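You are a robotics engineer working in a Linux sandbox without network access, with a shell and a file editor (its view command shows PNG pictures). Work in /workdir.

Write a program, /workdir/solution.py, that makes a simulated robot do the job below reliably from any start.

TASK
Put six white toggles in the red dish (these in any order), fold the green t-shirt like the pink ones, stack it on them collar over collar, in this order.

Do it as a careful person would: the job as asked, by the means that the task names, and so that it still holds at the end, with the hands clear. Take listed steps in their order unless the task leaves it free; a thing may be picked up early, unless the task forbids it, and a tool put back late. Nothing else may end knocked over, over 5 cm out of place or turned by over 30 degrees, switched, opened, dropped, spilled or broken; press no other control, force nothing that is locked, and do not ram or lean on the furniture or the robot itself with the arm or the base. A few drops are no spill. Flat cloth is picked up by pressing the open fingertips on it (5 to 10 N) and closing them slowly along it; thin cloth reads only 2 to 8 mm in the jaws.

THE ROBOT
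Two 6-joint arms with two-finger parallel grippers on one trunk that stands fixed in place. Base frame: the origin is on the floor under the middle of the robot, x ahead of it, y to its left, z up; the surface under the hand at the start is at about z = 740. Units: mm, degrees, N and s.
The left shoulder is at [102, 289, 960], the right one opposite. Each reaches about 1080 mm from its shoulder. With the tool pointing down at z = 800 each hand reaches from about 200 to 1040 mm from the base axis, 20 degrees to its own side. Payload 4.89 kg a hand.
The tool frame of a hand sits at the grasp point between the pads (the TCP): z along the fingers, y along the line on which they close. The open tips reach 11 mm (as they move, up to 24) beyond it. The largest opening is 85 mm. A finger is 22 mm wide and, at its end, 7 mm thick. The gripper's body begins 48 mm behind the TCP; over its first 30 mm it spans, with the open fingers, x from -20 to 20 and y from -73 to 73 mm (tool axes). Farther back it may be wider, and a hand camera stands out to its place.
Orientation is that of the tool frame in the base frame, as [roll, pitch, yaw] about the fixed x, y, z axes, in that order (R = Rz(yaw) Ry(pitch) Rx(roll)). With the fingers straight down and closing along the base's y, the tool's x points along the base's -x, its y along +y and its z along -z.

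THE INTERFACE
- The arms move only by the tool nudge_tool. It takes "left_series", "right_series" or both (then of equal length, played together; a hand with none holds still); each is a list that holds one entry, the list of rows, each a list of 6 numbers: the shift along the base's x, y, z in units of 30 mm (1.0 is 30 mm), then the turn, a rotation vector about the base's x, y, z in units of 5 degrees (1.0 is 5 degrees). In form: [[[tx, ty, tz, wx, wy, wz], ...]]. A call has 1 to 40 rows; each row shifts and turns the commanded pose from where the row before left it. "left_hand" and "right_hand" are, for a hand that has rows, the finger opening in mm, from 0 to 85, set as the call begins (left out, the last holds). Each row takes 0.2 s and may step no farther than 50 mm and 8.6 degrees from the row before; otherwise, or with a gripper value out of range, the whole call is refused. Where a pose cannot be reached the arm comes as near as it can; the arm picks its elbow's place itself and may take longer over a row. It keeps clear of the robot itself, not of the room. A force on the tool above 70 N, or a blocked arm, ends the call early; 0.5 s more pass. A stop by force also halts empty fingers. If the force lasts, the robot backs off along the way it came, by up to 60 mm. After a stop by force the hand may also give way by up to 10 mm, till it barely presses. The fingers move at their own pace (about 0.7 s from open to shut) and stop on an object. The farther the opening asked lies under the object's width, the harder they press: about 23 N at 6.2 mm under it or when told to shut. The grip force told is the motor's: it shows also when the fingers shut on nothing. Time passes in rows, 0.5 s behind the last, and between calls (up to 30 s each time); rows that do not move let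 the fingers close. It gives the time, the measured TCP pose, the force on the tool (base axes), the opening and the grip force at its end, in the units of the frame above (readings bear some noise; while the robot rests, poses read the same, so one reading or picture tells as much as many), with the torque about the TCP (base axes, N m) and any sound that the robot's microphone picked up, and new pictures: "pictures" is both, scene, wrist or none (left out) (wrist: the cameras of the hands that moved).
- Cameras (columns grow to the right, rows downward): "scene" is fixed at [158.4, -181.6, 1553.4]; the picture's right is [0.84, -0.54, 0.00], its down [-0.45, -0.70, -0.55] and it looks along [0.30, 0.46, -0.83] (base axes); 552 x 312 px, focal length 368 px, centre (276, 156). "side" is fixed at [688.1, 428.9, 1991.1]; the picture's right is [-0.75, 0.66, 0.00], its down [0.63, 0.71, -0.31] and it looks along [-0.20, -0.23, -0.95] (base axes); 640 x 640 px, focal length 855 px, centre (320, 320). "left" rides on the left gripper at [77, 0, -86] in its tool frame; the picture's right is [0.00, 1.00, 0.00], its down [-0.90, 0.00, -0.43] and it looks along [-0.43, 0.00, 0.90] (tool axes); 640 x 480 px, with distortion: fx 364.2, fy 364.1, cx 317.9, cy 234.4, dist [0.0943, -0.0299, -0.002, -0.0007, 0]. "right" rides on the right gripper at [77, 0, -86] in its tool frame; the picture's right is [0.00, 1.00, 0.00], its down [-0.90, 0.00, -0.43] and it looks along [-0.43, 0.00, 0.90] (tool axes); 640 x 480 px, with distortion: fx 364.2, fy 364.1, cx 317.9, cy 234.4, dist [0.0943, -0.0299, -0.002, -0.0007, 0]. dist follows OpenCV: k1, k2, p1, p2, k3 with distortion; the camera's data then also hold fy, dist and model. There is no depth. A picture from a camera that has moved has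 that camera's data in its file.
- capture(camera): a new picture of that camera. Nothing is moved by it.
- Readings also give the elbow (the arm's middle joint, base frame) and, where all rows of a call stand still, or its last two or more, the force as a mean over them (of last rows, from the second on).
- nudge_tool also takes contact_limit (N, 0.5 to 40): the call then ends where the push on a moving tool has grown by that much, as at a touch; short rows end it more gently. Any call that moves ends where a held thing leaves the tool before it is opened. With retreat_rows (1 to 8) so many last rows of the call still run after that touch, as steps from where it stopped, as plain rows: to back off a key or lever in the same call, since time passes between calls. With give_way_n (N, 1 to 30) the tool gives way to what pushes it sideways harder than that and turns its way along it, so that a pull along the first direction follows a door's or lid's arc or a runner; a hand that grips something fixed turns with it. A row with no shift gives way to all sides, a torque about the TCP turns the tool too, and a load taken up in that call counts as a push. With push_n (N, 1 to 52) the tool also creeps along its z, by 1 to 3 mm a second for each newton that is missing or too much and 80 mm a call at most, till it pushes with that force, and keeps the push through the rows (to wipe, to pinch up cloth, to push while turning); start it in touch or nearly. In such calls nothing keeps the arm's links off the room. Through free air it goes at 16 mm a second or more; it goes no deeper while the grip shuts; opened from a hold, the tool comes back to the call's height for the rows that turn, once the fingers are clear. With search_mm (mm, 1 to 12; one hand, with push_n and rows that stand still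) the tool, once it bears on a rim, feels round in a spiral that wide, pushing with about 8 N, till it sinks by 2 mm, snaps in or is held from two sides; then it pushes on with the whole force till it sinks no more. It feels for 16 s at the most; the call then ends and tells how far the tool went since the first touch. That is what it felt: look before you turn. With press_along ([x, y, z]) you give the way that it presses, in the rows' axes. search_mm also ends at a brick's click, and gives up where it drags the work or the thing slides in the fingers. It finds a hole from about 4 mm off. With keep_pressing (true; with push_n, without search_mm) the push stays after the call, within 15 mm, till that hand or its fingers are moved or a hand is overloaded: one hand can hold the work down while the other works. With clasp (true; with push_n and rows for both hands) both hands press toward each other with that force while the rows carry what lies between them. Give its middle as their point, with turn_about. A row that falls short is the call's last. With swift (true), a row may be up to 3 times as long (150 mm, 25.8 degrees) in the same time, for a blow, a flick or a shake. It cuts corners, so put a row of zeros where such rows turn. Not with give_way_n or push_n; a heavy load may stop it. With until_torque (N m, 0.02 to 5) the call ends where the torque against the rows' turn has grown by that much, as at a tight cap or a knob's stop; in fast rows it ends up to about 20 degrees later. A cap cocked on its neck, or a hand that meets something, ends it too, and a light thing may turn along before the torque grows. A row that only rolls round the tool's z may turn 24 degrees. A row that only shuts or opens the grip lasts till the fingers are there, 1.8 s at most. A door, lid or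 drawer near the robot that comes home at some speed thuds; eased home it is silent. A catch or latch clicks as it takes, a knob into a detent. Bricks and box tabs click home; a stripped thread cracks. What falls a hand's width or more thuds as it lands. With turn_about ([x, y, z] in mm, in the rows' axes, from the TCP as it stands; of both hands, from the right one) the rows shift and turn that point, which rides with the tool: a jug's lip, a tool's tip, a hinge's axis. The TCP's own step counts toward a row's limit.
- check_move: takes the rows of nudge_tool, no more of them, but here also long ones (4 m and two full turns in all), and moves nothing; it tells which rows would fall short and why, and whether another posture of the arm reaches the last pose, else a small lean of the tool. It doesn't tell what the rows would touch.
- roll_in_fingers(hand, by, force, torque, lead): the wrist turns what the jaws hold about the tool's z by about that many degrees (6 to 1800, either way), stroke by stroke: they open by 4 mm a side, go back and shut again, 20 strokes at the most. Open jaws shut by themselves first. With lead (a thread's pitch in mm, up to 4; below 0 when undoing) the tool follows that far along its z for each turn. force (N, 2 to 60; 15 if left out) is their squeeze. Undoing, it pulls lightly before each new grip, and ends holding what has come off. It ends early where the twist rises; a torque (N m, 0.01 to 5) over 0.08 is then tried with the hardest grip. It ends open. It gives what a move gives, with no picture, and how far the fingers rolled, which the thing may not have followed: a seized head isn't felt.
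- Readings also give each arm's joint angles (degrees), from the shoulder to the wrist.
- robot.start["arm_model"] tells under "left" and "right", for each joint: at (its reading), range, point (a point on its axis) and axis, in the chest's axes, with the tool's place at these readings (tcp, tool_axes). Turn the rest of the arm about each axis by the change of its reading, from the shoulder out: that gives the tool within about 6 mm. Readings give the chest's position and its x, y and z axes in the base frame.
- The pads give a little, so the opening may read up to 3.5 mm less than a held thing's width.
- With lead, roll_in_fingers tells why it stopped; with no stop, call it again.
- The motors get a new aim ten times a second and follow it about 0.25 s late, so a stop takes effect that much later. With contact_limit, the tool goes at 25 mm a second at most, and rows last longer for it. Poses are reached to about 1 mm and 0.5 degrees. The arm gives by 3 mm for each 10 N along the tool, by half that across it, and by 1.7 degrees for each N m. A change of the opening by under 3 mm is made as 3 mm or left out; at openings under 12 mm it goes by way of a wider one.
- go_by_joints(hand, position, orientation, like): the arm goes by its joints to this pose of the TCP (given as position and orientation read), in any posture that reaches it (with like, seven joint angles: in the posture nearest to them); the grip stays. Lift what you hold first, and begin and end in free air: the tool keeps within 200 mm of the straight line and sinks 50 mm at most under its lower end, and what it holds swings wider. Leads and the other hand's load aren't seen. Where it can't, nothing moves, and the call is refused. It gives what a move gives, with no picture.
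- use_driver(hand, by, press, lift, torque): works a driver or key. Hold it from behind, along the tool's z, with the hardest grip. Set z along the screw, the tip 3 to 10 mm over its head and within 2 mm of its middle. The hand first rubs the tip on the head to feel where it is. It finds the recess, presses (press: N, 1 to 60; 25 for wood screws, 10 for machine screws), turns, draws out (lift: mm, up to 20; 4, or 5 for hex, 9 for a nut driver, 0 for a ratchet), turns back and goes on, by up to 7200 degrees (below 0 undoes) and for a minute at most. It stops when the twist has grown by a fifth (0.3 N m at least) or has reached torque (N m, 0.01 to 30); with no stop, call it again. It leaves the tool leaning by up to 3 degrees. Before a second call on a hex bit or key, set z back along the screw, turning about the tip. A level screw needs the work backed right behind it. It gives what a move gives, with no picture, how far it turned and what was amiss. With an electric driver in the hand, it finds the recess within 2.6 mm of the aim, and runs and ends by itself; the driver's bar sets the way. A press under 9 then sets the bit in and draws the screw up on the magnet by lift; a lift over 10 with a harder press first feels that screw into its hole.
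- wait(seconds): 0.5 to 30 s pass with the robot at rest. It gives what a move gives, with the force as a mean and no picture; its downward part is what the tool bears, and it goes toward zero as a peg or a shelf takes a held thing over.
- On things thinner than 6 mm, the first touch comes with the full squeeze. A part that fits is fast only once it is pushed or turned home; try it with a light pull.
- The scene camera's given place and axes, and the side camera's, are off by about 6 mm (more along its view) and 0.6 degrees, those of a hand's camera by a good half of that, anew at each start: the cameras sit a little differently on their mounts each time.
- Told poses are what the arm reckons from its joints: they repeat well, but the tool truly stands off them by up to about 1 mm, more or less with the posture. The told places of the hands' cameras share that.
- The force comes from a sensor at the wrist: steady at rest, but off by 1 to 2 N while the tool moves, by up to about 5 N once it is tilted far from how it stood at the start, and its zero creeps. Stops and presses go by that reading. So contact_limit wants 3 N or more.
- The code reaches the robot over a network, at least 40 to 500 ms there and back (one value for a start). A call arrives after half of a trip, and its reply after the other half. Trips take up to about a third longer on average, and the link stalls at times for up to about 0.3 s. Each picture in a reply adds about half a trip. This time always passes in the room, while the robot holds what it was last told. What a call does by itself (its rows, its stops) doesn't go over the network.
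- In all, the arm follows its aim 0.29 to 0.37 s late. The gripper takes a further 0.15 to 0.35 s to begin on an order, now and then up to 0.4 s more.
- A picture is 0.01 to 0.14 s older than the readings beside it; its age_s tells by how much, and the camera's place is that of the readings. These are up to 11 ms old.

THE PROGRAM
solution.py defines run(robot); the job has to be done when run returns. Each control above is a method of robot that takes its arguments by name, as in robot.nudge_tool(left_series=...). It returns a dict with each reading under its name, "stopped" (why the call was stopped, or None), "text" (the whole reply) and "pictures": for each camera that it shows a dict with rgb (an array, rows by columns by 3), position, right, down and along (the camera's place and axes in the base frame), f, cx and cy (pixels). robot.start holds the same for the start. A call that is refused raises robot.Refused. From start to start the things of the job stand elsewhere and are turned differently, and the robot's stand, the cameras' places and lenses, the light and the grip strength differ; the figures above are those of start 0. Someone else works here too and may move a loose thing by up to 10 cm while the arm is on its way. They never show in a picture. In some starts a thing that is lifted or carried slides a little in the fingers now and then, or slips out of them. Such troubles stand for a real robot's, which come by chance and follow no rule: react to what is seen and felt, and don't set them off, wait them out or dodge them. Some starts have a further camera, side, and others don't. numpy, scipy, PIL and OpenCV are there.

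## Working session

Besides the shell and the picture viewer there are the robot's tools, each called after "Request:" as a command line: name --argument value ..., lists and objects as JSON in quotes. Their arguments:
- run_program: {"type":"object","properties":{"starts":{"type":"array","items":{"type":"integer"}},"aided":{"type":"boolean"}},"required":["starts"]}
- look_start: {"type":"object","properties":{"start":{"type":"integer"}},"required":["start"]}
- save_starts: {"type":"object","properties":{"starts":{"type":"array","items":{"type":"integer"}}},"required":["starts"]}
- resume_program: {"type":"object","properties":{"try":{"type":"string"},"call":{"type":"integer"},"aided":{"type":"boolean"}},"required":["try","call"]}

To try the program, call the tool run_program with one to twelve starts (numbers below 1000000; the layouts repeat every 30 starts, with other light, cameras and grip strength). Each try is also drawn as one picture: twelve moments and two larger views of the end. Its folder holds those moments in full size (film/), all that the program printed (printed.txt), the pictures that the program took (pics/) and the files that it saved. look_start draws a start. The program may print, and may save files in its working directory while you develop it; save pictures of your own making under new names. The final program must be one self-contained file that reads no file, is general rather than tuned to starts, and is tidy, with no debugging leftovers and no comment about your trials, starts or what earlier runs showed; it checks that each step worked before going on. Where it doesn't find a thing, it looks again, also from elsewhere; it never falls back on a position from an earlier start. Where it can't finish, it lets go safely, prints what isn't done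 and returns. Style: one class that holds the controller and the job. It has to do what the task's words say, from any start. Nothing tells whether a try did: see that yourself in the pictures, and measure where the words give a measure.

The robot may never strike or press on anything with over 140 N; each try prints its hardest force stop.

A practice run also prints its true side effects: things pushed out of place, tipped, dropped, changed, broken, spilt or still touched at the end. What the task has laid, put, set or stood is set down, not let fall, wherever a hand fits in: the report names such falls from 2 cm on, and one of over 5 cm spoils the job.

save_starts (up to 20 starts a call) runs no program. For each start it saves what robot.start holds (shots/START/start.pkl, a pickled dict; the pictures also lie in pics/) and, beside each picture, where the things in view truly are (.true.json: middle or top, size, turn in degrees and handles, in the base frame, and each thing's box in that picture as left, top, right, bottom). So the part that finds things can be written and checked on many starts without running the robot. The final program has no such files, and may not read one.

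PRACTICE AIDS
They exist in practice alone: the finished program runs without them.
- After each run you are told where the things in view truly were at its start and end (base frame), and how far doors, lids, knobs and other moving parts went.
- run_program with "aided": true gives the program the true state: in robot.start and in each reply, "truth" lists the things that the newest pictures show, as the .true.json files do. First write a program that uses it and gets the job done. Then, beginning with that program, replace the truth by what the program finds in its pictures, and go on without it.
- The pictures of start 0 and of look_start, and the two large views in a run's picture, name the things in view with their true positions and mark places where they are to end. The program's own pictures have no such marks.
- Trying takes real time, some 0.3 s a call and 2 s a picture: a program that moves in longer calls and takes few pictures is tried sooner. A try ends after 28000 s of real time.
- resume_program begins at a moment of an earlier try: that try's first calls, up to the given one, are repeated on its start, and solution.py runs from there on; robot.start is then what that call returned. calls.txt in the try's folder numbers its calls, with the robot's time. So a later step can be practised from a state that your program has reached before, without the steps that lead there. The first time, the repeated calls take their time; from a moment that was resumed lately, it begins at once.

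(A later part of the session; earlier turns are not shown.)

```bash
cd /workdir/dev; cat devtail.py t1.py sum.sh neat.py pk.py
```

```text
import os, traceback
_LOG = open('log.txt', 'w')
def say(*a):
    print(*[np.round(x, 1).tolist() if isinstance(x, (np.ndarray, float, np.floating)) else x for x in a], file=_LOG, flush=True)
def bx(b): return None if b is None else [np.round(b.centre,1).tolist()]+[round(float(x),1) for x in b[1:]]
class DevJob(Job):
    def send(self, rows, opening=None, **options):
        r = super().send(rows, opening, **options)
        t = self.reading
        say(' ', t['clock'], len(next(iter(rows.values()))), opening, options or '', *[x for h in rows for x in (h[0], self.where(h), 'F', t[h+'_contact_force'][2], 'w', t[h+'_width'], t[h+'_gripper_force'])], 'TOUCH' if r and 'as much as was asked' in r else 'STOP ' + r[:200] if r else '')
        if r == 'a pose is out of reach': say([l for l in t['text'].split('\n') if 'reach' in l])
        return r
    def snap(self):
        rep = self.robot.capture(camera=LEFT); self.truth = rep.get('truth') or []
        p = rep["pictures"][LEFT]; return dict(p, rgb=(p["rgb"] * self.gains).astype(np.uint8), tool=attitude(self.where(LEFT)))
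    def tell(self):
        for t in self.truth:
            if 'green' in str(t.get('name', t)): say('TRUE', {k: v for k, v in t.items() if k not in ('box', 'name', 'boxes')})
    def see_shirt(self, *a, **k):
        o = super().see_shirt(*a, **k); say('SHIRT', bx(self.shirt), 'area', round(self.area(o))); self.tell(); return o
    def see_dish(self, **k):
        o = super().see_dish(**k); say('DISH', bx(self.dish), o[0]); return o
    def measure(self, box, colour, *a, **k):
        o = super().measure(box, colour, *a, **k)
        if colour != 'red': say('MEAS', colour, bx(o[0]))
        if colour == 'green': self.tell()
        return o
    def survey(self):
        super().survey(); say('SURVEY', np.round(self.gains, 2).tolist(), np.round(self.camera_fix, 2).tolist(), self.wall, bx(self.shirt), bx(self.dish), bx(self.pile))
    def toggles(self, p, *a):
        t = super().toggles(p, *a); say('TOG', [(np.round(c).tolist(), round(a)) for c, a, _ in t]); return t
    def room_needed(self):
        r = super().room_needed(); say('DRAG', r); return r
    def dish_moved(self):
        r = super().dish_moved()
        if r: say('DISHMOVED')
        return r
class Watch(DevJob):
    def hem_shift(self, e):
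        r = super().hem_shift(e); say('HEM', r); return r
    def collar(self, *a):
        r = super().collar(*a); say('COLLAR', a[1], r); return r
    def let_go(self):
        say('TROUBLE', traceback.format_exc()); super().let_go()
def run(robot):
    j = Watch(robot)
    try: j.do()
    except Exception as e: say('TROUBLE', traceback.format_exc()); print(e)
for d in /workdir/runs/$1_start*; do echo == $(basename $d) $(grep -c "^DISH " $d/log.txt) dishlooks $(cat $d/printed.txt); grep -E "DRAG|HEM|MEAS green|STOP|TROUBLE|Error|DISHMOVED|reach" $d/log.txt | cut -c1-200 | tr '\n' ';'; grep "MEAS pink" $d/log.txt | tail -1 | tr '\n' ';';  grep "3 0 {'push_n': 8" $d/log.txt | grep -o "w .*" | tr '\n' ';'; grep "^SHIRT" $d/log.txt | cut -d']' -f2 | awk -F, '{printf "%dx%d ",$3,$4}'; echo; done
import sys,re
from vis import *
from show import *
from core import *
J=Job.__new__(Job); J.dish=None; J.camera_fix=np.zeros(6)
def rate(c,colour,z):
    o=J.outlines(c,colour,z,15000)[0]; b=J.box(o)
    p=(o-b.centre)@axes(b.angle).T
    m=np.zeros((300,300),np.uint8); cv2.fillPoly(m,[np.round(p[:,::-1]+150).astype(np.int32)],1)
    out=[];size=[]
    for ax in (1,0):
        cnt=m.sum(ax); full=np.nonzero(cnt)[0]; half=np.nonzero(cnt>0.5*cnt.max())[0]
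        out+=[half[0]-full[0],full[-1]-half[-1]]; size+=[(len(half),len(full))]
    return 'L %d/%d W %d/%d'%(*size[0],*size[1])+' out near,collar,right,left '+' '.join('%2d'%v for v in out)+' fill %.2f'%(m.sum()/size[0][1]/size[1][1])
if __name__=='__main__':
  for a in sys.argv[1:]:
   for d in sorted(glob.glob(f'/workdir/runs/{a}_*')):
    fs=sorted(glob.glob(d+'/pics/*left.png'),key=lambda f:int(os.path.basename(f).split('_')[0]))
    s=d[-12:]+' '+rate(load(fs[-1]),'green',792)
    for f in fs[:-5:-1]:
        c=load(f)
        if abs(c['position'][2]-1070)<8: s+=' | table '+rate(c,'green',752).replace('out near,collar,right,left ',''); break
    print(s)
import sys,re
from vis import *
from show import *
from core import *
# ortho views of strip / packet / end
J=Job.__new__(Job); J.dish=None
ims=[]
for d in sorted(glob.glob(f'/workdir/runs/{sys.argv[1]}_start*')):
    r=sys.argv[1]+':'+d.split('start')[-1]
    J.camera_fix=np.zeros(6)
    fs=[f for f in pics(r) if 'left' in f]
    sel=[]
    for f in fs[-14:]:
        c=load(f); o=J.outlines(c,'green',748,15000)
        if not o: continue
        b=J.box(o[0]); sel.append((c,b,c['position'][2]))
    near=[s for s in sel if abs(s[2]-1070)<12]
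    views=[(s,752) for s in near[-1:]]+[(sel[-1],790)]
    if len(sys.argv)>3: views=views[-1:]
    for (c,b,_),z in views:
        o=J.outlines(c,'green',z,15000); b=J.box(o[0]); x,y=b.centre
        im=ortho(c,x-130,x+130,y-130,y+130,z,0.85,0); cv2.putText(im,r,(5,295),0,.5,(255,255,0)); ims.append(im)
sheet(ims,int(sys.argv[2]) if len(sys.argv)>2 else 4,'/tmp/m1.png')
```

```bash
cd /workdir; sed -n 312,350p dev/core.py; cd dev; cat core.py devtail.py t1.py > ../solution.py; python -c "import ast;ast.parse(open('../solution.py').read())"; awk 'length>120{print FILENAME": "FNR": "length}' core.py
```

```text
    @staticmethod
    def area(outline):
        return cv2.contourArea(outline.astype(np.float32))

    @staticmethod
    def box(outline, about=0.0):
        """The box round an outline along its straight edges; its angle is the one near `about`."""
        chords = np.roll(outline, max(3, len(outline) // 40), axis=0) - outline
        lengths, angles = np.linalg.norm(chords, axis=1), np.degrees(np.arctan2(chords[:, 1], chords[:, 0]))
        trials = about + np.arange(-45, 45, 0.25)
        votes = np.exp(-0.5 * (wrap(angles[None] - trials[:, None], 90) / 7) ** 2) @ lengths
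        angle = trials[np.argmax(votes)]
        low, high = np.percentile(outline @ axes(angle).T, [2, 98], axis=0)
        return Box((low + high) / 2 @ axes(angle), angle, *(high - low))

    @staticmethod
    def inside(box, points, margin=0.0):
        off = abs((points - box.centre) @ axes(box.angle).T)
        return np.all(off < np.array([box.length, box.width]) / 2 + margin, axis=-1)

    def find(self, colour, z, least, views, **options):
        """The largest outline of a colour, and the picture, from the first view that shows it."""
        for view in views:
            picture = self.look(*view, **options)
            found = self.outlines(picture, colour, z, least)
            if found:
                return found[0], picture
        raise RuntimeError(f"nothing {colour} was found")

    @staticmethod
    def fingertips(picture):
        """Pixels on the inner faces of the open fingers and on their end, or None."""
        rgb = cv2.GaussianBlur(picture["rgb"], (0, 0), 0.8).astype(int)
        dark = (np.ptp(rgb, axis=2) < 26) & (rgb.max(axis=2) < 125)
        dark = cv2.morphologyEx(dark.astype(np.uint8), cv2.MORPH_OPEN, np.ones((5, 5)))
        inner, tops = [], []
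        for first, pick in ((130, np.max), (390, np.min)):
            count, labels, stats, _ = cv2.connectedComponentsWithStats(dark[260:390, first:first + 120])
            if count < 2:
core.py: 480: 121
core.py: 545: 124
core.py: 599: 126
core.py: 646: 123
core.py: 650: 124
core.py: 701: 121
```

Request:
run_program --starts '[123453,456785,987667,555549,777761,240013,612015,90017,30049,7022,1504,333336]'

```text
start 123453: the program ran to its end; ended at 293 s after 156 calls; force stops 0; side effects: none; picture: runs/041_start123453/film.png
truly, at the start (base frame, mm): white toggle middle [404.0, 224.0, 752.0], turned -78.0 degrees; red dish middle [765.0, 396.0, 757.0], turned -88.0 degrees; white toggle middle [547.0, 90.0, 752.0], turned -48.0 degrees; white toggle middle [555.0, 235.0, 752.0], turned -105.0 degrees; white toggle middle [410.0, 104.0, 752.0], turned -120.0 degrees; white toggle middle [615.0, 160.0, 752.0], turned -160.0 degrees; white toggle middle [485.0, 165.0, 752.0], turned -10.0 degrees; green t-shirt middle [545.0, 160.0, 742.0], its own corners (two of the hem, then the upper outer ends) [[340.0, 9.0, 742.0], [340.0, 311.0, 743.0], [646.0, 390.0, 743.0], [646.0, -70.0, 743.0]], the middle of its top edge [725.0, 160.0, 742.0], 100% lying open; folded pink t-shirt middle [455.0, 498.0, 770.0], turned -93.0 degrees; folded pink t-shirt middle [449.0, 491.0, 750.0], turned -95.0 degrees; brown mailer left inner wall middle [455.0, -151.0, 741.0], turned to 0.0 degrees (shut 90.0, open 0.0); brown mailer left wall top middle [455.0, -185.0, 741.0], turned to 0.0 degrees (shut 90.0, open 0.0); brown mailer left back ear middle [542.0, -230.0, 741.0], turned to 0.0 degrees (shut 90.0, open 0.0); brown mailer left outer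 wall middle [455.0, -220.0, 741.0], turned to -0.0 degrees (shut 90.0, open 0.0); brown mailer left lid wing middle [630.0, -240.0, 741.0], turned to 0.0 degrees (shut 90.0, open 0.0); brown mailer left front ear middle [368.0, -230.0, 741.0], turned to -0.0 degrees (shut 90.0, open 0.0)
truly, at the end (base frame, mm): white toggle middle [789.0, 443.0, 753.0], turned -90.0 degrees; red dish middle [765.0, 396.0, 757.0], turned -88.0 degrees; white toggle middle [736.0, 440.0, 753.0], turned -90.0 degrees; white toggle middle [794.0, 353.0, 753.0], turned -84.0 degrees; white toggle middle [745.0, 350.0, 753.0], turned -84.0 degrees; white toggle middle [791.0, 398.0, 753.0], turned -87.0 degrees; white toggle middle [742.0, 395.0, 753.0], turned -88.0 degrees; green t-shirt middle [448.0, 501.0, 792.0], its own corners (two of the hem, then the upper outer ends) [[542.0, 542.0, 791.0], [528.0, 472.0, 789.0], [478.0, 537.0, 786.0], [465.0, 466.0, 795.0]], the middle of its top edge [542.0, 502.0, 789.0], 28% lying open; folded pink t-shirt middle [455.0, 498.0, 770.0], turned -93.0 degrees; folded pink t-shirt middle [449.0, 491.0, 750.0], turned -95.0 degrees; brown mailer middle [455.0, -340.0, 741.0], turned -90.0 degrees; brown mailer front wall middle [367.0, -340.0, 741.0], turned to 0.0 degrees (shut 90.0, open 0.0); brown mailer left front ear middle [368.0, -230.0, 741.0], turned to -0.0 degrees (shut 90.0, open 0.0); brown mailer left outer wall middle [455.0, -220.0, 741.0], turned to -0.0 degrees (shut 90.0, open 0.0); brown mailer back wall middle [543.0, -340.0, 741.0], turned to -0.0 degrees (shut 90.0, open 0.0); brown mailer right front ear middle [368.0, -450.0, 741.0], turned to -0.0 degrees (shut 90.0, open 0.0)
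truly, parts that move: brown mailer left inner wall turns from 90 (shut) to 0 (open) degrees: 0 at the start, 0 to 0 on the way, 0 at the end; brown mailer left wall top turns from 90 (shut) to 0 (open) degrees: 0 at the start, 0 to 0 on the way, 0 at the end; brown mailer left back ear turns from 90 (shut) to 0 (open) degrees: 0 at the start, 0 to 0 on the way, 0 at the end; brown mailer left outer wall turns from 90 (shut) to 0 (open) degrees: -0 at the start, -0 to -0 on the way, -0 at the end; brown mailer left lid wing turns from 90 (shut) to 0 (open) degrees: 0 at the start, 0 to 0 on the way, 0 at the end; brown mailer left front ear turns from 90 (shut) to 0 (open) degrees: -0 at the start, -0 to -0 on the way, -0 at the end; brown mailer front wall turns from 90 (shut) to 0 (open) degrees: 0 at the start, 0 to 0 on the way, 0 at the end; brown mailer back wall turns from 90 (shut) to 0 (open) degrees: -0 at the start, -0 to -0 on the way, -0 at the end

start 456785: the program ran to its end; ended at 327 s after 159 calls; force stops 0; side effects: none; picture: runs/041_start456785/film.png
truly, at the start (base frame, mm): white toggle middle [535.0, 115.0, 752.0], turned -10.0 degrees; red dish middle [851.0, 336.0, 757.0], turned -162.0 degrees; white toggle middle [665.0, 110.0, 752.0], turned -160.0 degrees; white toggle middle [455.0, 180.0, 752.0], turned -70.0 degrees; white toggle middle [465.0, 50.0, 752.0], turned -125.0 degrees; white toggle middle [595.0, 40.0, 752.0], turned -50.0 degrees; white toggle middle [605.0, 185.0, 752.0], turned -105.0 degrees; green t-shirt middle [595.0, 110.0, 742.0], its own corners (two of the hem, then the upper outer ends) [[390.0, -41.0, 742.0], [390.0, 260.0, 743.0], [696.0, 340.0, 743.0], [696.0, -120.0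, 743.0]], the middle of its top edge [775.0, 110.0, 742.0], 100% lying open; folded pink t-shirt middle [508.0, 454.0, 770.0], turned -92.0 degrees; brown mailer left inner wall middle [505.0, -201.0, 741.0], turned to 0.0 degrees (shut 90.0, open 0.0); folded pink t-shirt middle [502.0, 447.0, 750.0], turned -95.0 degrees; brown mailer left wall top middle [505.0, -235.0, 741.0], turned to 0.0 degrees (shut 90.0, open 0.0); brown mailer left outer wall middle [505.0, -270.0, 741.0], turned to -0.0 degrees (shut 90.0, open 0.0); brown mailer left back ear middle [592.0, -280.0, 741.0], turned to 0.0 degrees (shut 90.0, open 0.0); brown mailer left lid wing middle [680.0, -290.0, 741.0], turned to 0.0 degrees (shut 90.0, open 0.0); brown mailer left front ear middle [418.0, -280.0, 741.0], turned to -0.0 degrees (shut 90.0, open 0.0)
truly, at the end (base frame, mm): white toggle middle [817.0, 297.0, 753.0], turned 17.0 degrees; red dish middle [851.0, 336.0, 757.0], turned -162.0 degrees; white toggle middle [801.0, 348.0, 753.0], turned 15.0 degrees; white toggle middle [902.0, 329.0, 753.0], turned 22.0 degrees; white toggle middle [887.0, 377.0, 753.0], turned 22.0 degrees; white toggle middle [860.0, 313.0, 753.0], turned 18.0 degrees; white toggle middle [845.0, 360.0, 753.0], turned 18.0 degrees; green t-shirt middle [499.0, 457.0, 792.0], its own corners (two of the hem, then the upper outer ends) [[585.0, 489.0, 791.0], [581.0, 414.0, 790.0], [538.0, 491.0, 789.0], [518.0, 421.0, 795.0]], the middle of its top edge [596.0, 462.0, 788.0], 28% lying open; folded pink t-shirt middle [508.0, 454.0, 770.0], turned -92.0 degrees; folded pink t-shirt middle [502.0, 447.0, 750.0], turned -95.0 degrees; brown mailer left front ear middle [418.0, -280.0, 741.0], turned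 to -0.0 degrees (shut 90.0, open 0.0); brown mailer front wall middle [417.0, -390.0, 741.0], turned to 0.0 degrees (shut 90.0, open 0.0); brown mailer left outer wall middle [505.0, -270.0, 741.0], turned to -0.0 degrees (shut 90.0, open 0.0); brown mailer middle [505.0, -390.0, 741.0], turned -90.0 degrees; brown mailer left wall top middle [505.0, -235.0, 741.0], turned to 0.0 degrees (shut 90.0, open 0.0); brown mailer left inner wall middle [505.0, -201.0, 741.0], turned to 0.0 degrees (shut 90.0, open 0.0)
truly, parts that move: brown mailer left inner wall turns from 90 (shut) to 0 (open) degrees: 0 at the start, 0 to 0 on the way, 0 at the end; brown mailer left wall top turns from 90 (shut) to 0 (open) degrees: 0 at the start, 0 to 0 on the way, 0 at the end; brown mailer left outer wall turns from 90 (shut) to 0 (open) degrees: -0 at the start, -0 to -0 on the way, -0 at the end; brown mailer left back ear turns from 90 (shut) to 0 (open) degrees: 0 at the start, 0 to 0 on the way, 0 at the end; brown mailer left lid wing turns from 90 (shut) to 0 (open) degrees: 0 at the start, 0 to 0 on the way, 0 at the end; brown mailer left front ear turns from 90 (shut) to 0 (open) degrees: -0 at the start, -0 to -0 on the way, -0 at the end; brown mailer front wall turns from 90 (shut) to 0 (open) degrees: 0 at the start, 0 to 0 on the way, 0 at the end; brown mailer back wall turns from 90 (shut) to 0 (open) degrees: -0 at the start, -0 to -0 on the way, -0 at the end

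start 987667: the program ran to its end; ended at 398 s after 157 calls; force stops 0; side effects: none; picture: runs/041_start987667/film.png
truly, at the start (base frame, mm): white toggle middle [615.0, 160.0, 752.0], turned -160.0 degrees; red dish middle [838.0, 427.0, 757.0], turned -1.0 degrees; white toggle middle [545.0, 90.0, 752.0], turned -50.0 degrees; white toggle middle [415.0, 100.0, 752.0], turned -125.0 degrees; white toggle middle [405.0, 230.0, 752.0], turned -70.0 degrees; white toggle middle [485.0, 165.0, 752.0], turned -10.0 degrees; white toggle middle [555.0, 235.0, 752.0], turned -105.0 degrees; green t-shirt middle [545.0, 160.0, 742.0], its own corners (two of the hem, then the upper outer ends) [[340.0, 9.0, 742.0], [340.0, 311.0, 743.0], [646.0, 390.0, 743.0], [646.0, -70.0, 743.0]], the middle of its top edge [725.0, 160.0, 742.0], 100% lying open; folded pink t-shirt middle [479.0, 503.0, 770.0], turned -81.0 degrees; folded pink t-shirt middle [475.0, 498.0, 750.0], turned -84.0 degrees; brown mailer left inner wall middle [455.0, -151.0, 741.0], turned to 0.0 degrees (shut 90.0, open 0.0); brown mailer left wall top middle [455.0, -185.0, 741.0], turned to 0.0 degrees (shut 90.0, open 0.0); brown mailer left back ear middle [542.0, -230.0, 741.0], turned to 0.0 degrees (shut 90.0, open 0.0); brown mailer left outer wall middle [455.0, -220.0, 741.0], turned to -0.0 degrees (shut 90.0, open 0.0); brown mailer left lid wing middle [630.0, -240.0, 741.0], turned to 0.0 degrees (shut 90.0, open 0.0); brown mailer left front ear middle [368.0, -230.0, 741.0], turned to -0.0 degrees (shut 90.0, open 0.0)
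truly, at the end (base frame, mm): white toggle middle [793.0, 404.0, 753.0], turned -4.0 degrees; red dish middle [838.0, 427.0, 757.0], turned -1.0 degrees; white toggle middle [793.0, 455.0, 753.0], turned -5.0 degrees; white toggle middle [883.0, 404.0, 753.0], turned 3.0 degrees; white toggle middle [883.0, 453.0, 753.0], turned 3.0 degrees; white toggle middle [838.0, 403.0, 753.0], turned -1.0 degrees; white toggle middle [838.0, 453.0, 753.0], turned -1.0 degrees; green t-shirt middle [470.0, 505.0, 793.0], its own corners (two of the hem, then the upper outer ends) [[555.0, 545.0, 791.0], [558.0, 477.0, 790.0], [500.0, 542.0, 790.0], [492.0, 470.0, 794.0]], the middle of its top edge [561.0, 526.0, 790.0], 27% lying open; folded pink t-shirt middle [479.0, 503.0, 770.0], turned -81.0 degrees; folded pink t-shirt middle [475.0, 498.0, 750.0], turned -84.0 degrees; brown mailer middle [455.0, -340.0, 741.0], turned -90.0 degrees; brown mailer front wall middle [367.0, -340.0, 741.0], turned to 0.0 degrees (shut 90.0, open 0.0); brown mailer left front ear middle [368.0, -230.0, 741.0], turned to -0.0 degrees (shut 90.0, open 0.0); brown mailer left outer wall middle [455.0, -220.0, 741.0], turned to -0.0 degrees (shut 90.0, open 0.0); brown mailer back wall middle [543.0, -340.0, 741.0], turned to -0.0 degrees (shut 90.0, open 0.0); brown mailer right front ear middle [368.0, -450.0, 741.0], turned to -0.0 degrees (shut 90.0, open 0.0)
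truly, parts that move: brown mailer left inner wall turns from 90 (shut) to 0 (open) degrees: 0 at the start, 0 to 0 on the way, 0 at the end; brown mailer left wall top turns from 90 (shut) to 0 (open) degrees: 0 at the start, 0 to 0 on the way, 0 at the end; brown mailer left back ear turns from 90 (shut) to 0 (open) degrees: 0 at the start, 0 to 0 on the way, 0 at the end; brown mailer left outer wall turns from 90 (shut) to 0 (open) degrees: -0 at the start, -0 to -0 on the way, -0 at the end; brown mailer left lid wing turns from 90 (shut) to 0 (open) degrees: 0 at the start, 0 to 0 on the way, 0 at the end; brown mailer left front ear turns from 90 (shut) to 0 (open) degrees: -0 at the start, -0 to -0 on the way, -0 at the end; brown mailer front wall turns from 90 (shut) to 0 (open) degrees: 0 at the start, 0 to 0 on the way, 0 at the end; brown mailer back wall turns from 90 (shut) to 0 (open) degrees: -0 at the start, -0 to -0 on the way, -0 at the end

start 555549: the program ran to its end; ended at 350 s after 171 calls; force stops 0; side effects: none; picture: runs/041_start555549/film.png
truly, at the start (base frame, mm): white toggle middle [499.0, 385.0, 752.0], turned -98.0 degrees; red dish middle [780.0, 549.0, 757.0], turned 18.0 degrees; white toggle middle [354.0, 385.0, 752.0], turned -71.0 degrees; white toggle middle [496.0, 243.0, 752.0], turned -53.0 degrees; white toggle middle [435.0, 315.0, 752.0], turned -10.0 degrees; white toggle middle [565.0, 310.0, 752.0], turned -160.0 degrees; white toggle middle [364.0, 252.0, 752.0], turned -126.0 degrees; green t-shirt middle [495.0, 310.0, 742.0], its own corners (two of the hem, then the upper outer ends) [[290.0, 159.0, 742.0], [290.0, 461.0, 743.0], [596.0, 540.0, 743.0], [596.0, 80.0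, 743.0]], the middle of its top edge [675.0, 310.0, 742.0], 100% lying open; folded pink t-shirt middle [396.0, 640.0, 770.0], turned -84.0 degrees; folded pink t-shirt middle [392.0, 635.0, 750.0], turned -86.0 degrees; brown mailer left inner wall middle [405.0, -1.0, 741.0], turned to 0.0 degrees (shut 90.0, open 0.0); brown mailer left wall top middle [405.0, -35.0, 741.0], turned to 0.0 degrees (shut 90.0, open 0.0); brown mailer left back ear middle [492.0, -80.0, 741.0], turned to 0.0 degrees (shut 90.0, open 0.0); brown mailer left outer wall middle [405.0, -70.0, 741.0], turned to -0.0 degrees (shut 90.0, open 0.0); brown mailer left lid wing middle [580.0, -90.0, 741.0], turned to 0.0 degrees (shut 90.0, open 0.0); brown mailer left front ear middle [318.0, -80.0, 741.0], turned to -0.0 degrees (shut 90.0, open 0.0)
truly, at the end (base frame, mm): white toggle middle [747.0, 513.0, 753.0], turned 16.0 degrees; red dish middle [780.0, 549.0, 757.0], turned 18.0 degrees; white toggle middle [730.0, 559.0, 753.0], turned 15.0 degrees; white toggle middle [830.0, 540.0, 753.0], turned 20.0 degrees; white toggle middle [815.0, 587.0, 753.0], turned 20.0 degrees; white toggle middle [790.0, 524.0, 753.0], turned 18.0 degrees; white toggle middle [772.0, 574.0, 753.0], turned 18.0 degrees; green t-shirt middle [388.0, 637.0, 792.0], its own corners (two of the hem, then the upper outer ends) [[474.0, 675.0, 790.0], [477.0, 611.0, 790.0], [412.0, 678.0, 790.0], [416.0, 601.0, 795.0]], the middle of its top edge [478.0, 654.0, 790.0], 27% lying open; folded pink t-shirt middle [396.0, 640.0, 770.0], turned -84.0 degrees; folded pink t-shirt middle [392.0, 635.0, 750.0], turned -86.0 degrees; brown mailer right wall top middle [405.0, -345.0, 741.0], turned to 0.0 degrees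 (shut 90.0, open 0.0); brown mailer right outer wall middle [405.0, -310.0, 741.0], turned to -0.0 degrees (shut 90.0, open 0.0); brown mailer right inner wall middle [405.0, -379.0, 741.0], turned to 0.0 degrees (shut 90.0, open 0.0); brown mailer right back ear middle [492.0, -300.0, 741.0], turned to 0.0 degrees (shut 90.0, open 0.0); brown mailer right front ear middle [318.0, -300.0, 741.0], turned to -0.0 degrees (shut 90.0, open 0.0); brown mailer middle [405.0, -190.0, 741.0], turned -90.0 degrees
truly, parts that move: brown mailer left inner wall turns from 90 (shut) to 0 (open) degrees: 0 at the start, 0 to 0 on the way, 0 at the end; brown mailer left wall top turns from 90 (shut) to 0 (open) degrees: 0 at the start, 0 to 0 on the way, 0 at the end; brown mailer left back ear turns from 90 (shut) to 0 (open) degrees: 0 at the start, 0 to 0 on the way, 0 at the end; brown mailer left outer wall turns from 90 (shut) to 0 (open) degrees: -0 at the start, -0 to -0 on the way, -0 at the end; brown mailer left lid wing turns from 90 (shut) to 0 (open) degrees: 0 at the start, 0 to 0 on the way, 0 at the end; brown mailer left front ear turns from 90 (shut) to 0 (open) degrees: -0 at the start, -0 to -0 on the way, -0 at the end; brown mailer right outer wall turns from 90 (shut) to 0 (open) degrees: -0 at the start, -0 to -0 on the way, -0 at the end; brown mailer right back ear turns from 90 (shut) to 0 (open) degrees: 0 at the start, 0 to 0 on the way, 0 at the end

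start 777761: the program ran to its end; ended at 332 s after 166 calls; force stops 0; side effects: none; picture: runs/041_start777761/film.png
truly, at the start (base frame, mm): white toggle middle [565.0, 310.0, 752.0], turned -160.0 degrees; red dish middle [643.0, 664.0, 757.0], turned -84.0 degrees; white toggle middle [505.0, 385.0, 752.0], turned -105.0 degrees; white toggle middle [435.0, 315.0, 752.0], turned -10.0 degrees; white toggle middle [495.0, 240.0, 752.0], turned -50.0 degrees; white toggle middle [355.0, 254.0, 752.0], turned -123.0 degrees; white toggle middle [355.0, 379.0, 752.0], turned -66.0 degrees; green t-shirt middle [495.0, 310.0, 742.0], its own corners (two of the hem, then the upper outer ends) [[290.0, 159.0, 742.0], [290.0, 461.0, 743.0], [596.0, 540.0, 743.0], [596.0, 80.0, 743.0]], the middle of its top edge [675.0, 310.0, 742.0], 100% lying open; folded pink t-shirt middle [393.0, 631.0, 770.0], turned -93.0 degrees; folded pink t-shirt middle [386.0, 624.0, 750.0], turned -95.0 degrees; brown mailer left lid wing middle [580.0, -90.0, 741.0], turned to 0.0 degrees (shut 90.0, open 0.0); brown mailer left back ear middle [492.0, -80.0, 741.0], turned to 0.0 degrees (shut 90.0, open 0.0); brown mailer left inner wall middle [405.0, -1.0, 741.0], turned to 0.0 degrees (shut 90.0, open 0.0); brown mailer left wall top middle [405.0, -35.0, 741.0], turned to 0.0 degrees (shut 90.0, open 0.0); brown mailer left outer wall middle [405.0, -70.0, 741.0], turned to -0.0 degrees (shut 90.0, open 0.0); brown mailer lid middle [579.0, -190.0, 741.0], turned to -0.0 degrees (shut 90.0, open 0.0)
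truly, at the end (base frame, mm): white toggle middle [674.0, 624.0, 753.0], turned -84.0 degrees; red dish middle [643.0, 663.0, 757.0], turned -84.0 degrees; white toggle middle [664.0, 707.0, 753.0], turned -84.0 degrees; white toggle middle [614.0, 704.0, 753.0], turned -83.0 degrees; white toggle middle [623.0, 618.0, 753.0], turned -84.0 degrees; white toggle middle [666.0, 670.0, 753.0], turned -85.0 degrees; white toggle middle [616.0, 661.0, 753.0], turned -85.0 degrees; green t-shirt middle [384.0, 627.0, 793.0], its own corners (two of the hem, then the upper outer ends) [[474.0, 666.0, 790.0], [468.0, 584.0, 790.0], [417.0, 667.0, 790.0], [410.0, 590.0, 794.0]], the middle of its top edge [479.0, 633.0, 789.0], 27% lying open; folded pink t-shirt middle [393.0, 631.0, 770.0], turned -93.0 degrees; folded pink t-shirt middle [386.0, 624.0, 750.0], turned -95.0 degrees; brown mailer right wall top middle [405.0, -345.0, 741.0], turned to 0.0 degrees (shut 90.0, open 0.0); brown mailer right outer wall middle [405.0, -310.0, 741.0], turned to -0.0 degrees (shut 90.0, open 0.0); brown mailer right inner wall middle [405.0, -379.0, 741.0], turned to 0.0 degrees (shut 90.0, open 0.0); brown mailer right back ear middle [492.0, -300.0, 741.0], turned to 0.0 degrees (shut 90.0, open 0.0); brown mailer right front ear middle [318.0, -300.0, 741.0], turned to -0.0 degrees (shut 90.0, open 0.0); brown mailer middle [405.0, -190.0, 741.0], turned -90.0 degrees
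truly, parts that move: brown mailer left lid wing turns from 90 (shut) to 0 (open) degrees: 0 at the start, 0 to 0 on the way, 0 at the end; brown mailer left back ear turns from 90 (shut) to 0 (open) degrees: 0 at the start, 0 to 0 on the way, 0 at the end; brown mailer left inner wall turns from 90 (shut) to 0 (open) degrees: 0 at the start, 0 to 0 on the way, 0 at the end; brown mailer left wall top turns from 90 (shut) to 0 (open) degrees: 0 at the start, 0 to 0 on the way, 0 at the end; brown mailer left outer wall turns from 90 (shut) to 0 (open) degrees: -0 at the start, -0 to -0 on the way, -0 at the end; brown mailer lid turns from 90 (shut) to 0 (open) degrees: -0 at the start, -0 to -0 on the way, -0 at the end; brown mailer back wall turns from 90 (shut) to 0 (open) degrees: -0 at the start, -0 to -0 on the way, -0 at the end; brown mailer right lid wing turns from 90 (shut) to 0 (open) degrees: 0 at the start, 0 to 0 on the way, 0 at the end

start 240013: the program ran to its end; ended at 403 s after 168 calls; force stops 0; side effects: none; picture: runs/041_start240013/film.png
truly, at the start (base frame, mm): white toggle middle [315.0, 200.0, 752.0], turned -125.0 degrees; red dish middle [683.0, 597.0, 757.0], turned 18.0 degrees; white toggle middle [445.0, 190.0, 752.0], turned -50.0 degrees; white toggle middle [515.0, 258.0, 752.0], turned 175.0 degrees; white toggle middle [449.0, 336.0, 752.0], turned -97.0 degrees; white toggle middle [307.0, 322.0, 752.0], turned -69.0 degrees; white toggle middle [389.0, 259.0, 752.0], turned -15.0 degrees; green t-shirt middle [445.0, 260.0, 742.0], its own corners (two of the hem, then the upper outer ends) [[240.0, 109.0, 742.0], [240.0, 411.0, 743.0], [546.0, 490.0, 743.0], [546.0, 30.0, 743.0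]], the middle of its top edge [625.0, 260.0, 742.0], 100% lying open; folded pink t-shirt middle [347.0, 593.0, 770.0], turned -86.0 degrees; folded pink t-shirt middle [343.0, 586.0, 750.0], turned -89.0 degrees; brown mailer left lid wing middle [530.0, -140.0, 741.0], turned to 0.0 degrees (shut 90.0, open 0.0); brown mailer left back ear middle [442.0, -130.0, 741.0], turned to 0.0 degrees (shut 90.0, open 0.0); brown mailer left inner wall middle [355.0, -51.0, 741.0], turned to 0.0 degrees (shut 90.0, open 0.0); brown mailer left wall top middle [355.0, -85.0, 741.0], turned to 0.0 degrees (shut 90.0, open 0.0); brown mailer left outer wall middle [355.0, -120.0, 741.0], turned to -0.0 degrees (shut 90.0, open 0.0); brown mailer lid middle [529.0, -240.0, 741.0], turned to -0.0 degrees (shut 90.0, open 0.0)
truly, at the end (base frame, mm): white toggle middle [650.0, 555.0, 753.0], turned 21.0 degrees; red dish middle [685.0, 597.0, 757.0], turned 18.0 degrees; white toggle middle [635.0, 600.0, 753.0], turned -165.0 degrees; white toggle middle [733.0, 588.0, 753.0], turned 17.0 degrees; white toggle middle [719.0, 637.0, 753.0], turned 20.0 degrees; white toggle middle [691.0, 573.0, 753.0], turned 17.0 degrees; white toggle middle [678.0, 618.0, 753.0], turned 17.0 degrees; green t-shirt middle [341.0, 592.0, 794.0], its own corners (two of the hem, then the upper outer ends) [[425.0, 638.0, 790.0], [434.0, 581.0, 791.0], [336.0, 615.0, 786.0], [371.0, 560.0, 795.0]], the middle of its top edge [429.0, 600.0, 788.0], 25% lying open; folded pink t-shirt middle [347.0, 593.0, 770.0], turned -86.0 degrees; folded pink t-shirt middle [343.0, 586.0, 750.0], turned -89.0 degrees; brown mailer right back ear middle [442.0, -350.0, 741.0], turned to 0.0 degrees (shut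 90.0, open 0.0); brown mailer right outer wall middle [355.0, -360.0, 741.0], turned to -0.0 degrees (shut 90.0, open 0.0); brown mailer right wall top middle [355.0, -395.0, 741.0], turned to 0.0 degrees (shut 90.0, open 0.0); brown mailer back wall middle [443.0, -240.0, 741.0], turned to -0.0 degrees (shut 90.0, open 0.0); brown mailer right lid wing middle [530.0, -340.0, 741.0], turned to 0.0 degrees (shut 90.0, open 0.0); brown mailer middle [355.0, -240.0, 741.0], turned -90.0 degrees
truly, parts that move: brown mailer left lid wing turns from 90 (shut) to 0 (open) degrees: 0 at the start, 0 to 0 on the way, 0 at the end; brown mailer left back ear turns from 90 (shut) to 0 (open) degrees: 0 at the start, 0 to 0 on the way, 0 at the end; brown mailer left inner wall turns from 90 (shut) to 0 (open) degrees: 0 at the start, 0 to 0 on the way, 0 at the end; brown mailer left wall top turns from 90 (shut) to 0 (open) degrees: 0 at the start, 0 to 0 on the way, 0 at the end; brown mailer left outer wall turns from 90 (shut) to 0 (open) degrees: -0 at the start, -0 to -0 on the way, -0 at the end; brown mailer lid turns from 90 (shut) to 0 (open) degrees: -0 at the start, -0 to -0 on the way, -0 at the end; brown mailer right outer wall turns from 90 (shut) to 0 (open) degrees: -0 at the start, -0 to -0 on the way, -0 at the end; brown mailer back wall turns from 90 (shut) to 0 (open) degrees: -0 at the start, -0 to -0 on the way, -0 at the end

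start 612015: the program ran to its end; ended at 296 s after 158 calls; force stops 0; side effects: none; picture: runs/041_start612015/film.png
truly, at the start (base frame, mm): white toggle middle [545.0, 90.0, 752.0], turned -50.0 degrees; red dish middle [758.0, 536.0, 757.0], turned 21.0 degrees; white toggle middle [489.0, 160.0, 752.0], turned -5.0 degrees; white toggle middle [409.0, 103.0, 752.0], turned -119.0 degrees; white toggle middle [615.0, 160.0, 752.0], turned -160.0 degrees; white toggle middle [405.0, 230.0, 752.0], turned -70.0 degrees; white toggle middle [563.0, 231.0, 752.0], turned -97.0 degrees; green t-shirt middle [545.0, 160.0, 742.0], its own corners (two of the hem, then the upper outer ends) [[340.0, 9.0, 742.0], [340.0, 311.0, 743.0], [646.0, 390.0, 743.0], [646.0, -70.0, 743.0]], the middle of its top edge [725.0, 160.0, 742.0], 100% lying open; folded pink t-shirt middle [450.0, 501.0, 770.0], turned -97.0 degrees; brown mailer left inner wall middle [455.0, -151.0, 741.0], turned to 0.0 degrees (shut 90.0, open 0.0); folded pink t-shirt middle [442.0, 495.0, 750.0], turned -99.0 degrees; brown mailer left wall top middle [455.0, -185.0, 741.0], turned to 0.0 degrees (shut 90.0, open 0.0); brown mailer left back ear middle [542.0, -230.0, 741.0], turned to 0.0 degrees (shut 90.0, open 0.0); brown mailer left outer wall middle [455.0, -220.0, 741.0], turned to -0.0 degrees (shut 90.0, open 0.0); brown mailer left lid wing middle [630.0, -240.0, 741.0], turned to 0.0 degrees (shut 90.0, open 0.0); brown mailer left front ear middle [368.0, -230.0, 741.0], turned to -0.0 degrees (shut 90.0, open 0.0)
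truly, at the end (base frame, mm): white toggle middle [726.0, 497.0, 753.0], turned -159.0 degrees; red dish middle [758.0, 536.0, 757.0], turned 21.0 degrees; white toggle middle [707.0, 548.0, 753.0], turned -153.0 degrees; white toggle middle [806.0, 528.0, 753.0], turned -156.0 degrees; white toggle middle [786.0, 578.0, 753.0], turned -156.0 degrees; white toggle middle [769.0, 512.0, 753.0], turned -156.0 degrees; white toggle middle [751.0, 560.0, 753.0], turned -155.0 degrees; green t-shirt middle [441.0, 504.0, 794.0], its own corners (two of the hem, then the upper outer ends) [[535.0, 536.0, 790.0], [517.0, 469.0, 796.0], [477.0, 537.0, 789.0], [452.0, 461.0, 806.0]], the middle of its top edge [534.0, 497.0, 788.0], 27% lying open; folded pink t-shirt middle [450.0, 501.0, 770.0], turned -97.0 degrees; folded pink t-shirt middle [442.0, 495.0, 750.0], turned -99.0 degrees; brown mailer middle [455.0, -340.0, 741.0], turned -90.0 degrees; brown mailer front wall middle [367.0, -340.0, 741.0], turned to 0.0 degrees (shut 90.0, open 0.0); brown mailer left front ear middle [368.0, -230.0, 741.0], turned to -0.0 degrees (shut 90.0, open 0.0); brown mailer left outer wall middle [455.0, -220.0, 741.0], turned to -0.0 degrees (shut 90.0, open 0.0); brown mailer back wall middle [543.0, -340.0, 741.0], turned to -0.0 degrees (shut 90.0, open 0.0); brown mailer right front ear middle [368.0, -450.0, 741.0], turned to -0.0 degrees (shut 90.0, open 0.0)
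truly, parts that move: brown mailer left inner wall turns from 90 (shut) to 0 (open) degrees: 0 at the start, 0 to 0 on the way, 0 at the end; brown mailer left wall top turns from 90 (shut) to 0 (open) degrees: 0 at the start, 0 to 0 on the way, 0 at the end; brown mailer left back ear turns from 90 (shut) to 0 (open) degrees: 0 at the start, 0 to 0 on the way, 0 at the end; brown mailer left outer wall turns from 90 (shut) to 0 (open) degrees: -0 at the start, -0 to -0 on the way, -0 at the end; brown mailer left lid wing turns from 90 (shut) to 0 (open) degrees: 0 at the start, 0 to 0 on the way, 0 at the end; brown mailer left front ear turns from 90 (shut) to 0 (open) degrees: -0 at the start, -0 to -0 on the way, -0 at the end; brown mailer front wall turns from 90 (shut) to 0 (open) degrees: 0 at the start, 0 to 0 on the way, 0 at the end; brown mailer back wall turns from 90 (shut) to 0 (open) degrees: -0 at the start, -0 to -0 on the way, -0 at the end

start 90017: the program ran to its end; ended at 309 s after 164 calls; force stops 0; side effects: none; picture: runs/041_start90017/film.png
truly, at the start (base frame, mm): white toggle middle [599.0, 290.0, 752.0], turned -99.0 degrees; red dish middle [745.0, 556.0, 757.0], turned -86.0 degrees; white toggle middle [537.0, 211.0, 752.0], turned -7.0 degrees; white toggle middle [665.0, 210.0, 752.0], turned -160.0 degrees; white toggle middle [601.0, 136.0, 752.0], turned -47.0 degrees; white toggle middle [457.0, 157.0, 752.0], turned -126.0 degrees; white toggle middle [454.0, 270.0, 752.0], turned -75.0 degrees; green t-shirt middle [595.0, 210.0, 742.0], its own corners (two of the hem, then the upper outer ends) [[390.0, 59.0, 742.0], [390.0, 361.0, 743.0], [696.0, 440.0, 743.0], [696.0, -20.0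, 743.0]], the middle of its top edge [775.0, 210.0, 742.0], 100% lying open; folded pink t-shirt middle [503.0, 562.0, 770.0], turned -86.0 degrees; folded pink t-shirt middle [498.0, 555.0, 750.0], turned -89.0 degrees; brown mailer left inner wall middle [505.0, -101.0, 741.0], turned to 0.0 degrees (shut 90.0, open 0.0); brown mailer left wall top middle [505.0, -135.0, 741.0], turned to 0.0 degrees (shut 90.0, open 0.0); brown mailer left outer wall middle [505.0, -170.0, 741.0], turned to -0.0 degrees (shut 90.0, open 0.0); brown mailer left back ear middle [592.0, -180.0, 741.0], turned to 0.0 degrees (shut 90.0, open 0.0); brown mailer left lid wing middle [680.0, -190.0, 741.0], turned to 0.0 degrees (shut 90.0, open 0.0); brown mailer left front ear middle [418.0, -180.0, 741.0], turned to -0.0 degrees (shut 90.0, open 0.0)
truly, at the end (base frame, mm): white toggle middle [775.0, 513.0, 753.0], turned -87.0 degrees; red dish middle [745.0, 553.0, 757.0], turned -86.0 degrees; white toggle middle [726.0, 506.0, 753.0], turned -83.0 degrees; white toggle middle [767.0, 596.0, 753.0], turned -83.0 degrees; white toggle middle [718.0, 595.0, 753.0], turned -82.0 degrees; white toggle middle [769.0, 557.0, 753.0], turned -83.0 degrees; white toggle middle [720.0, 553.0, 753.0], turned -85.0 degrees; green t-shirt middle [498.0, 563.0, 792.0], its own corners (two of the hem, then the upper outer ends) [[578.0, 616.0, 790.0], [586.0, 535.0, 791.0], [521.0, 605.0, 789.0], [527.0, 526.0, 794.0]], the middle of its top edge [593.0, 580.0, 787.0], 28% lying open; folded pink t-shirt middle [503.0, 562.0, 770.0], turned -86.0 degrees; folded pink t-shirt middle [498.0, 555.0, 750.0], turned -89.0 degrees; brown mailer front wall middle [417.0, -290.0, 741.0], turned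 to 0.0 degrees (shut 90.0, open 0.0); brown mailer right front ear middle [418.0, -400.0, 741.0], turned to -0.0 degrees (shut 90.0, open 0.0); brown mailer middle [505.0, -290.0, 741.0], turned -90.0 degrees; brown mailer right outer wall middle [505.0, -410.0, 741.0], turned to -0.0 degrees (shut 90.0, open 0.0); brown mailer right wall top middle [505.0, -445.0, 741.0], turned to 0.0 degrees (shut 90.0, open 0.0); brown mailer left front ear middle [418.0, -180.0, 741.0], turned to -0.0 degrees (shut 90.0, open 0.0)
truly, parts that move: brown mailer left inner wall turns from 90 (shut) to 0 (open) degrees: 0 at the start, 0 to 0 on the way, 0 at the end; brown mailer left wall top turns from 90 (shut) to 0 (open) degrees: 0 at the start, 0 to 0 on the way, 0 at the end; brown mailer left outer wall turns from 90 (shut) to 0 (open) degrees: -0 at the start, -0 to -0 on the way, -0 at the end; brown mailer left back ear turns from 90 (shut) to 0 (open) degrees: 0 at the start, 0 to 0 on the way, 0 at the end; brown mailer left lid wing turns from 90 (shut) to 0 (open) degrees: 0 at the start, 0 to 0 on the way, 0 at the end; brown mailer left front ear turns from 90 (shut) to 0 (open) degrees: -0 at the start, -0 to -0 on the way, -0 at the end; brown mailer front wall turns from 90 (shut) to 0 (open) degrees: 0 at the start, 0 to 0 on the way, 0 at the end; brown mailer back wall turns from 90 (shut) to 0 (open) degrees: -0 at the start, -0 to -0 on the way, -0 at the end

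start 30049: the program ran to its end; ended at 335 s after 177 calls; force stops 0; side effects: none; picture: runs/041_start30049/film.png
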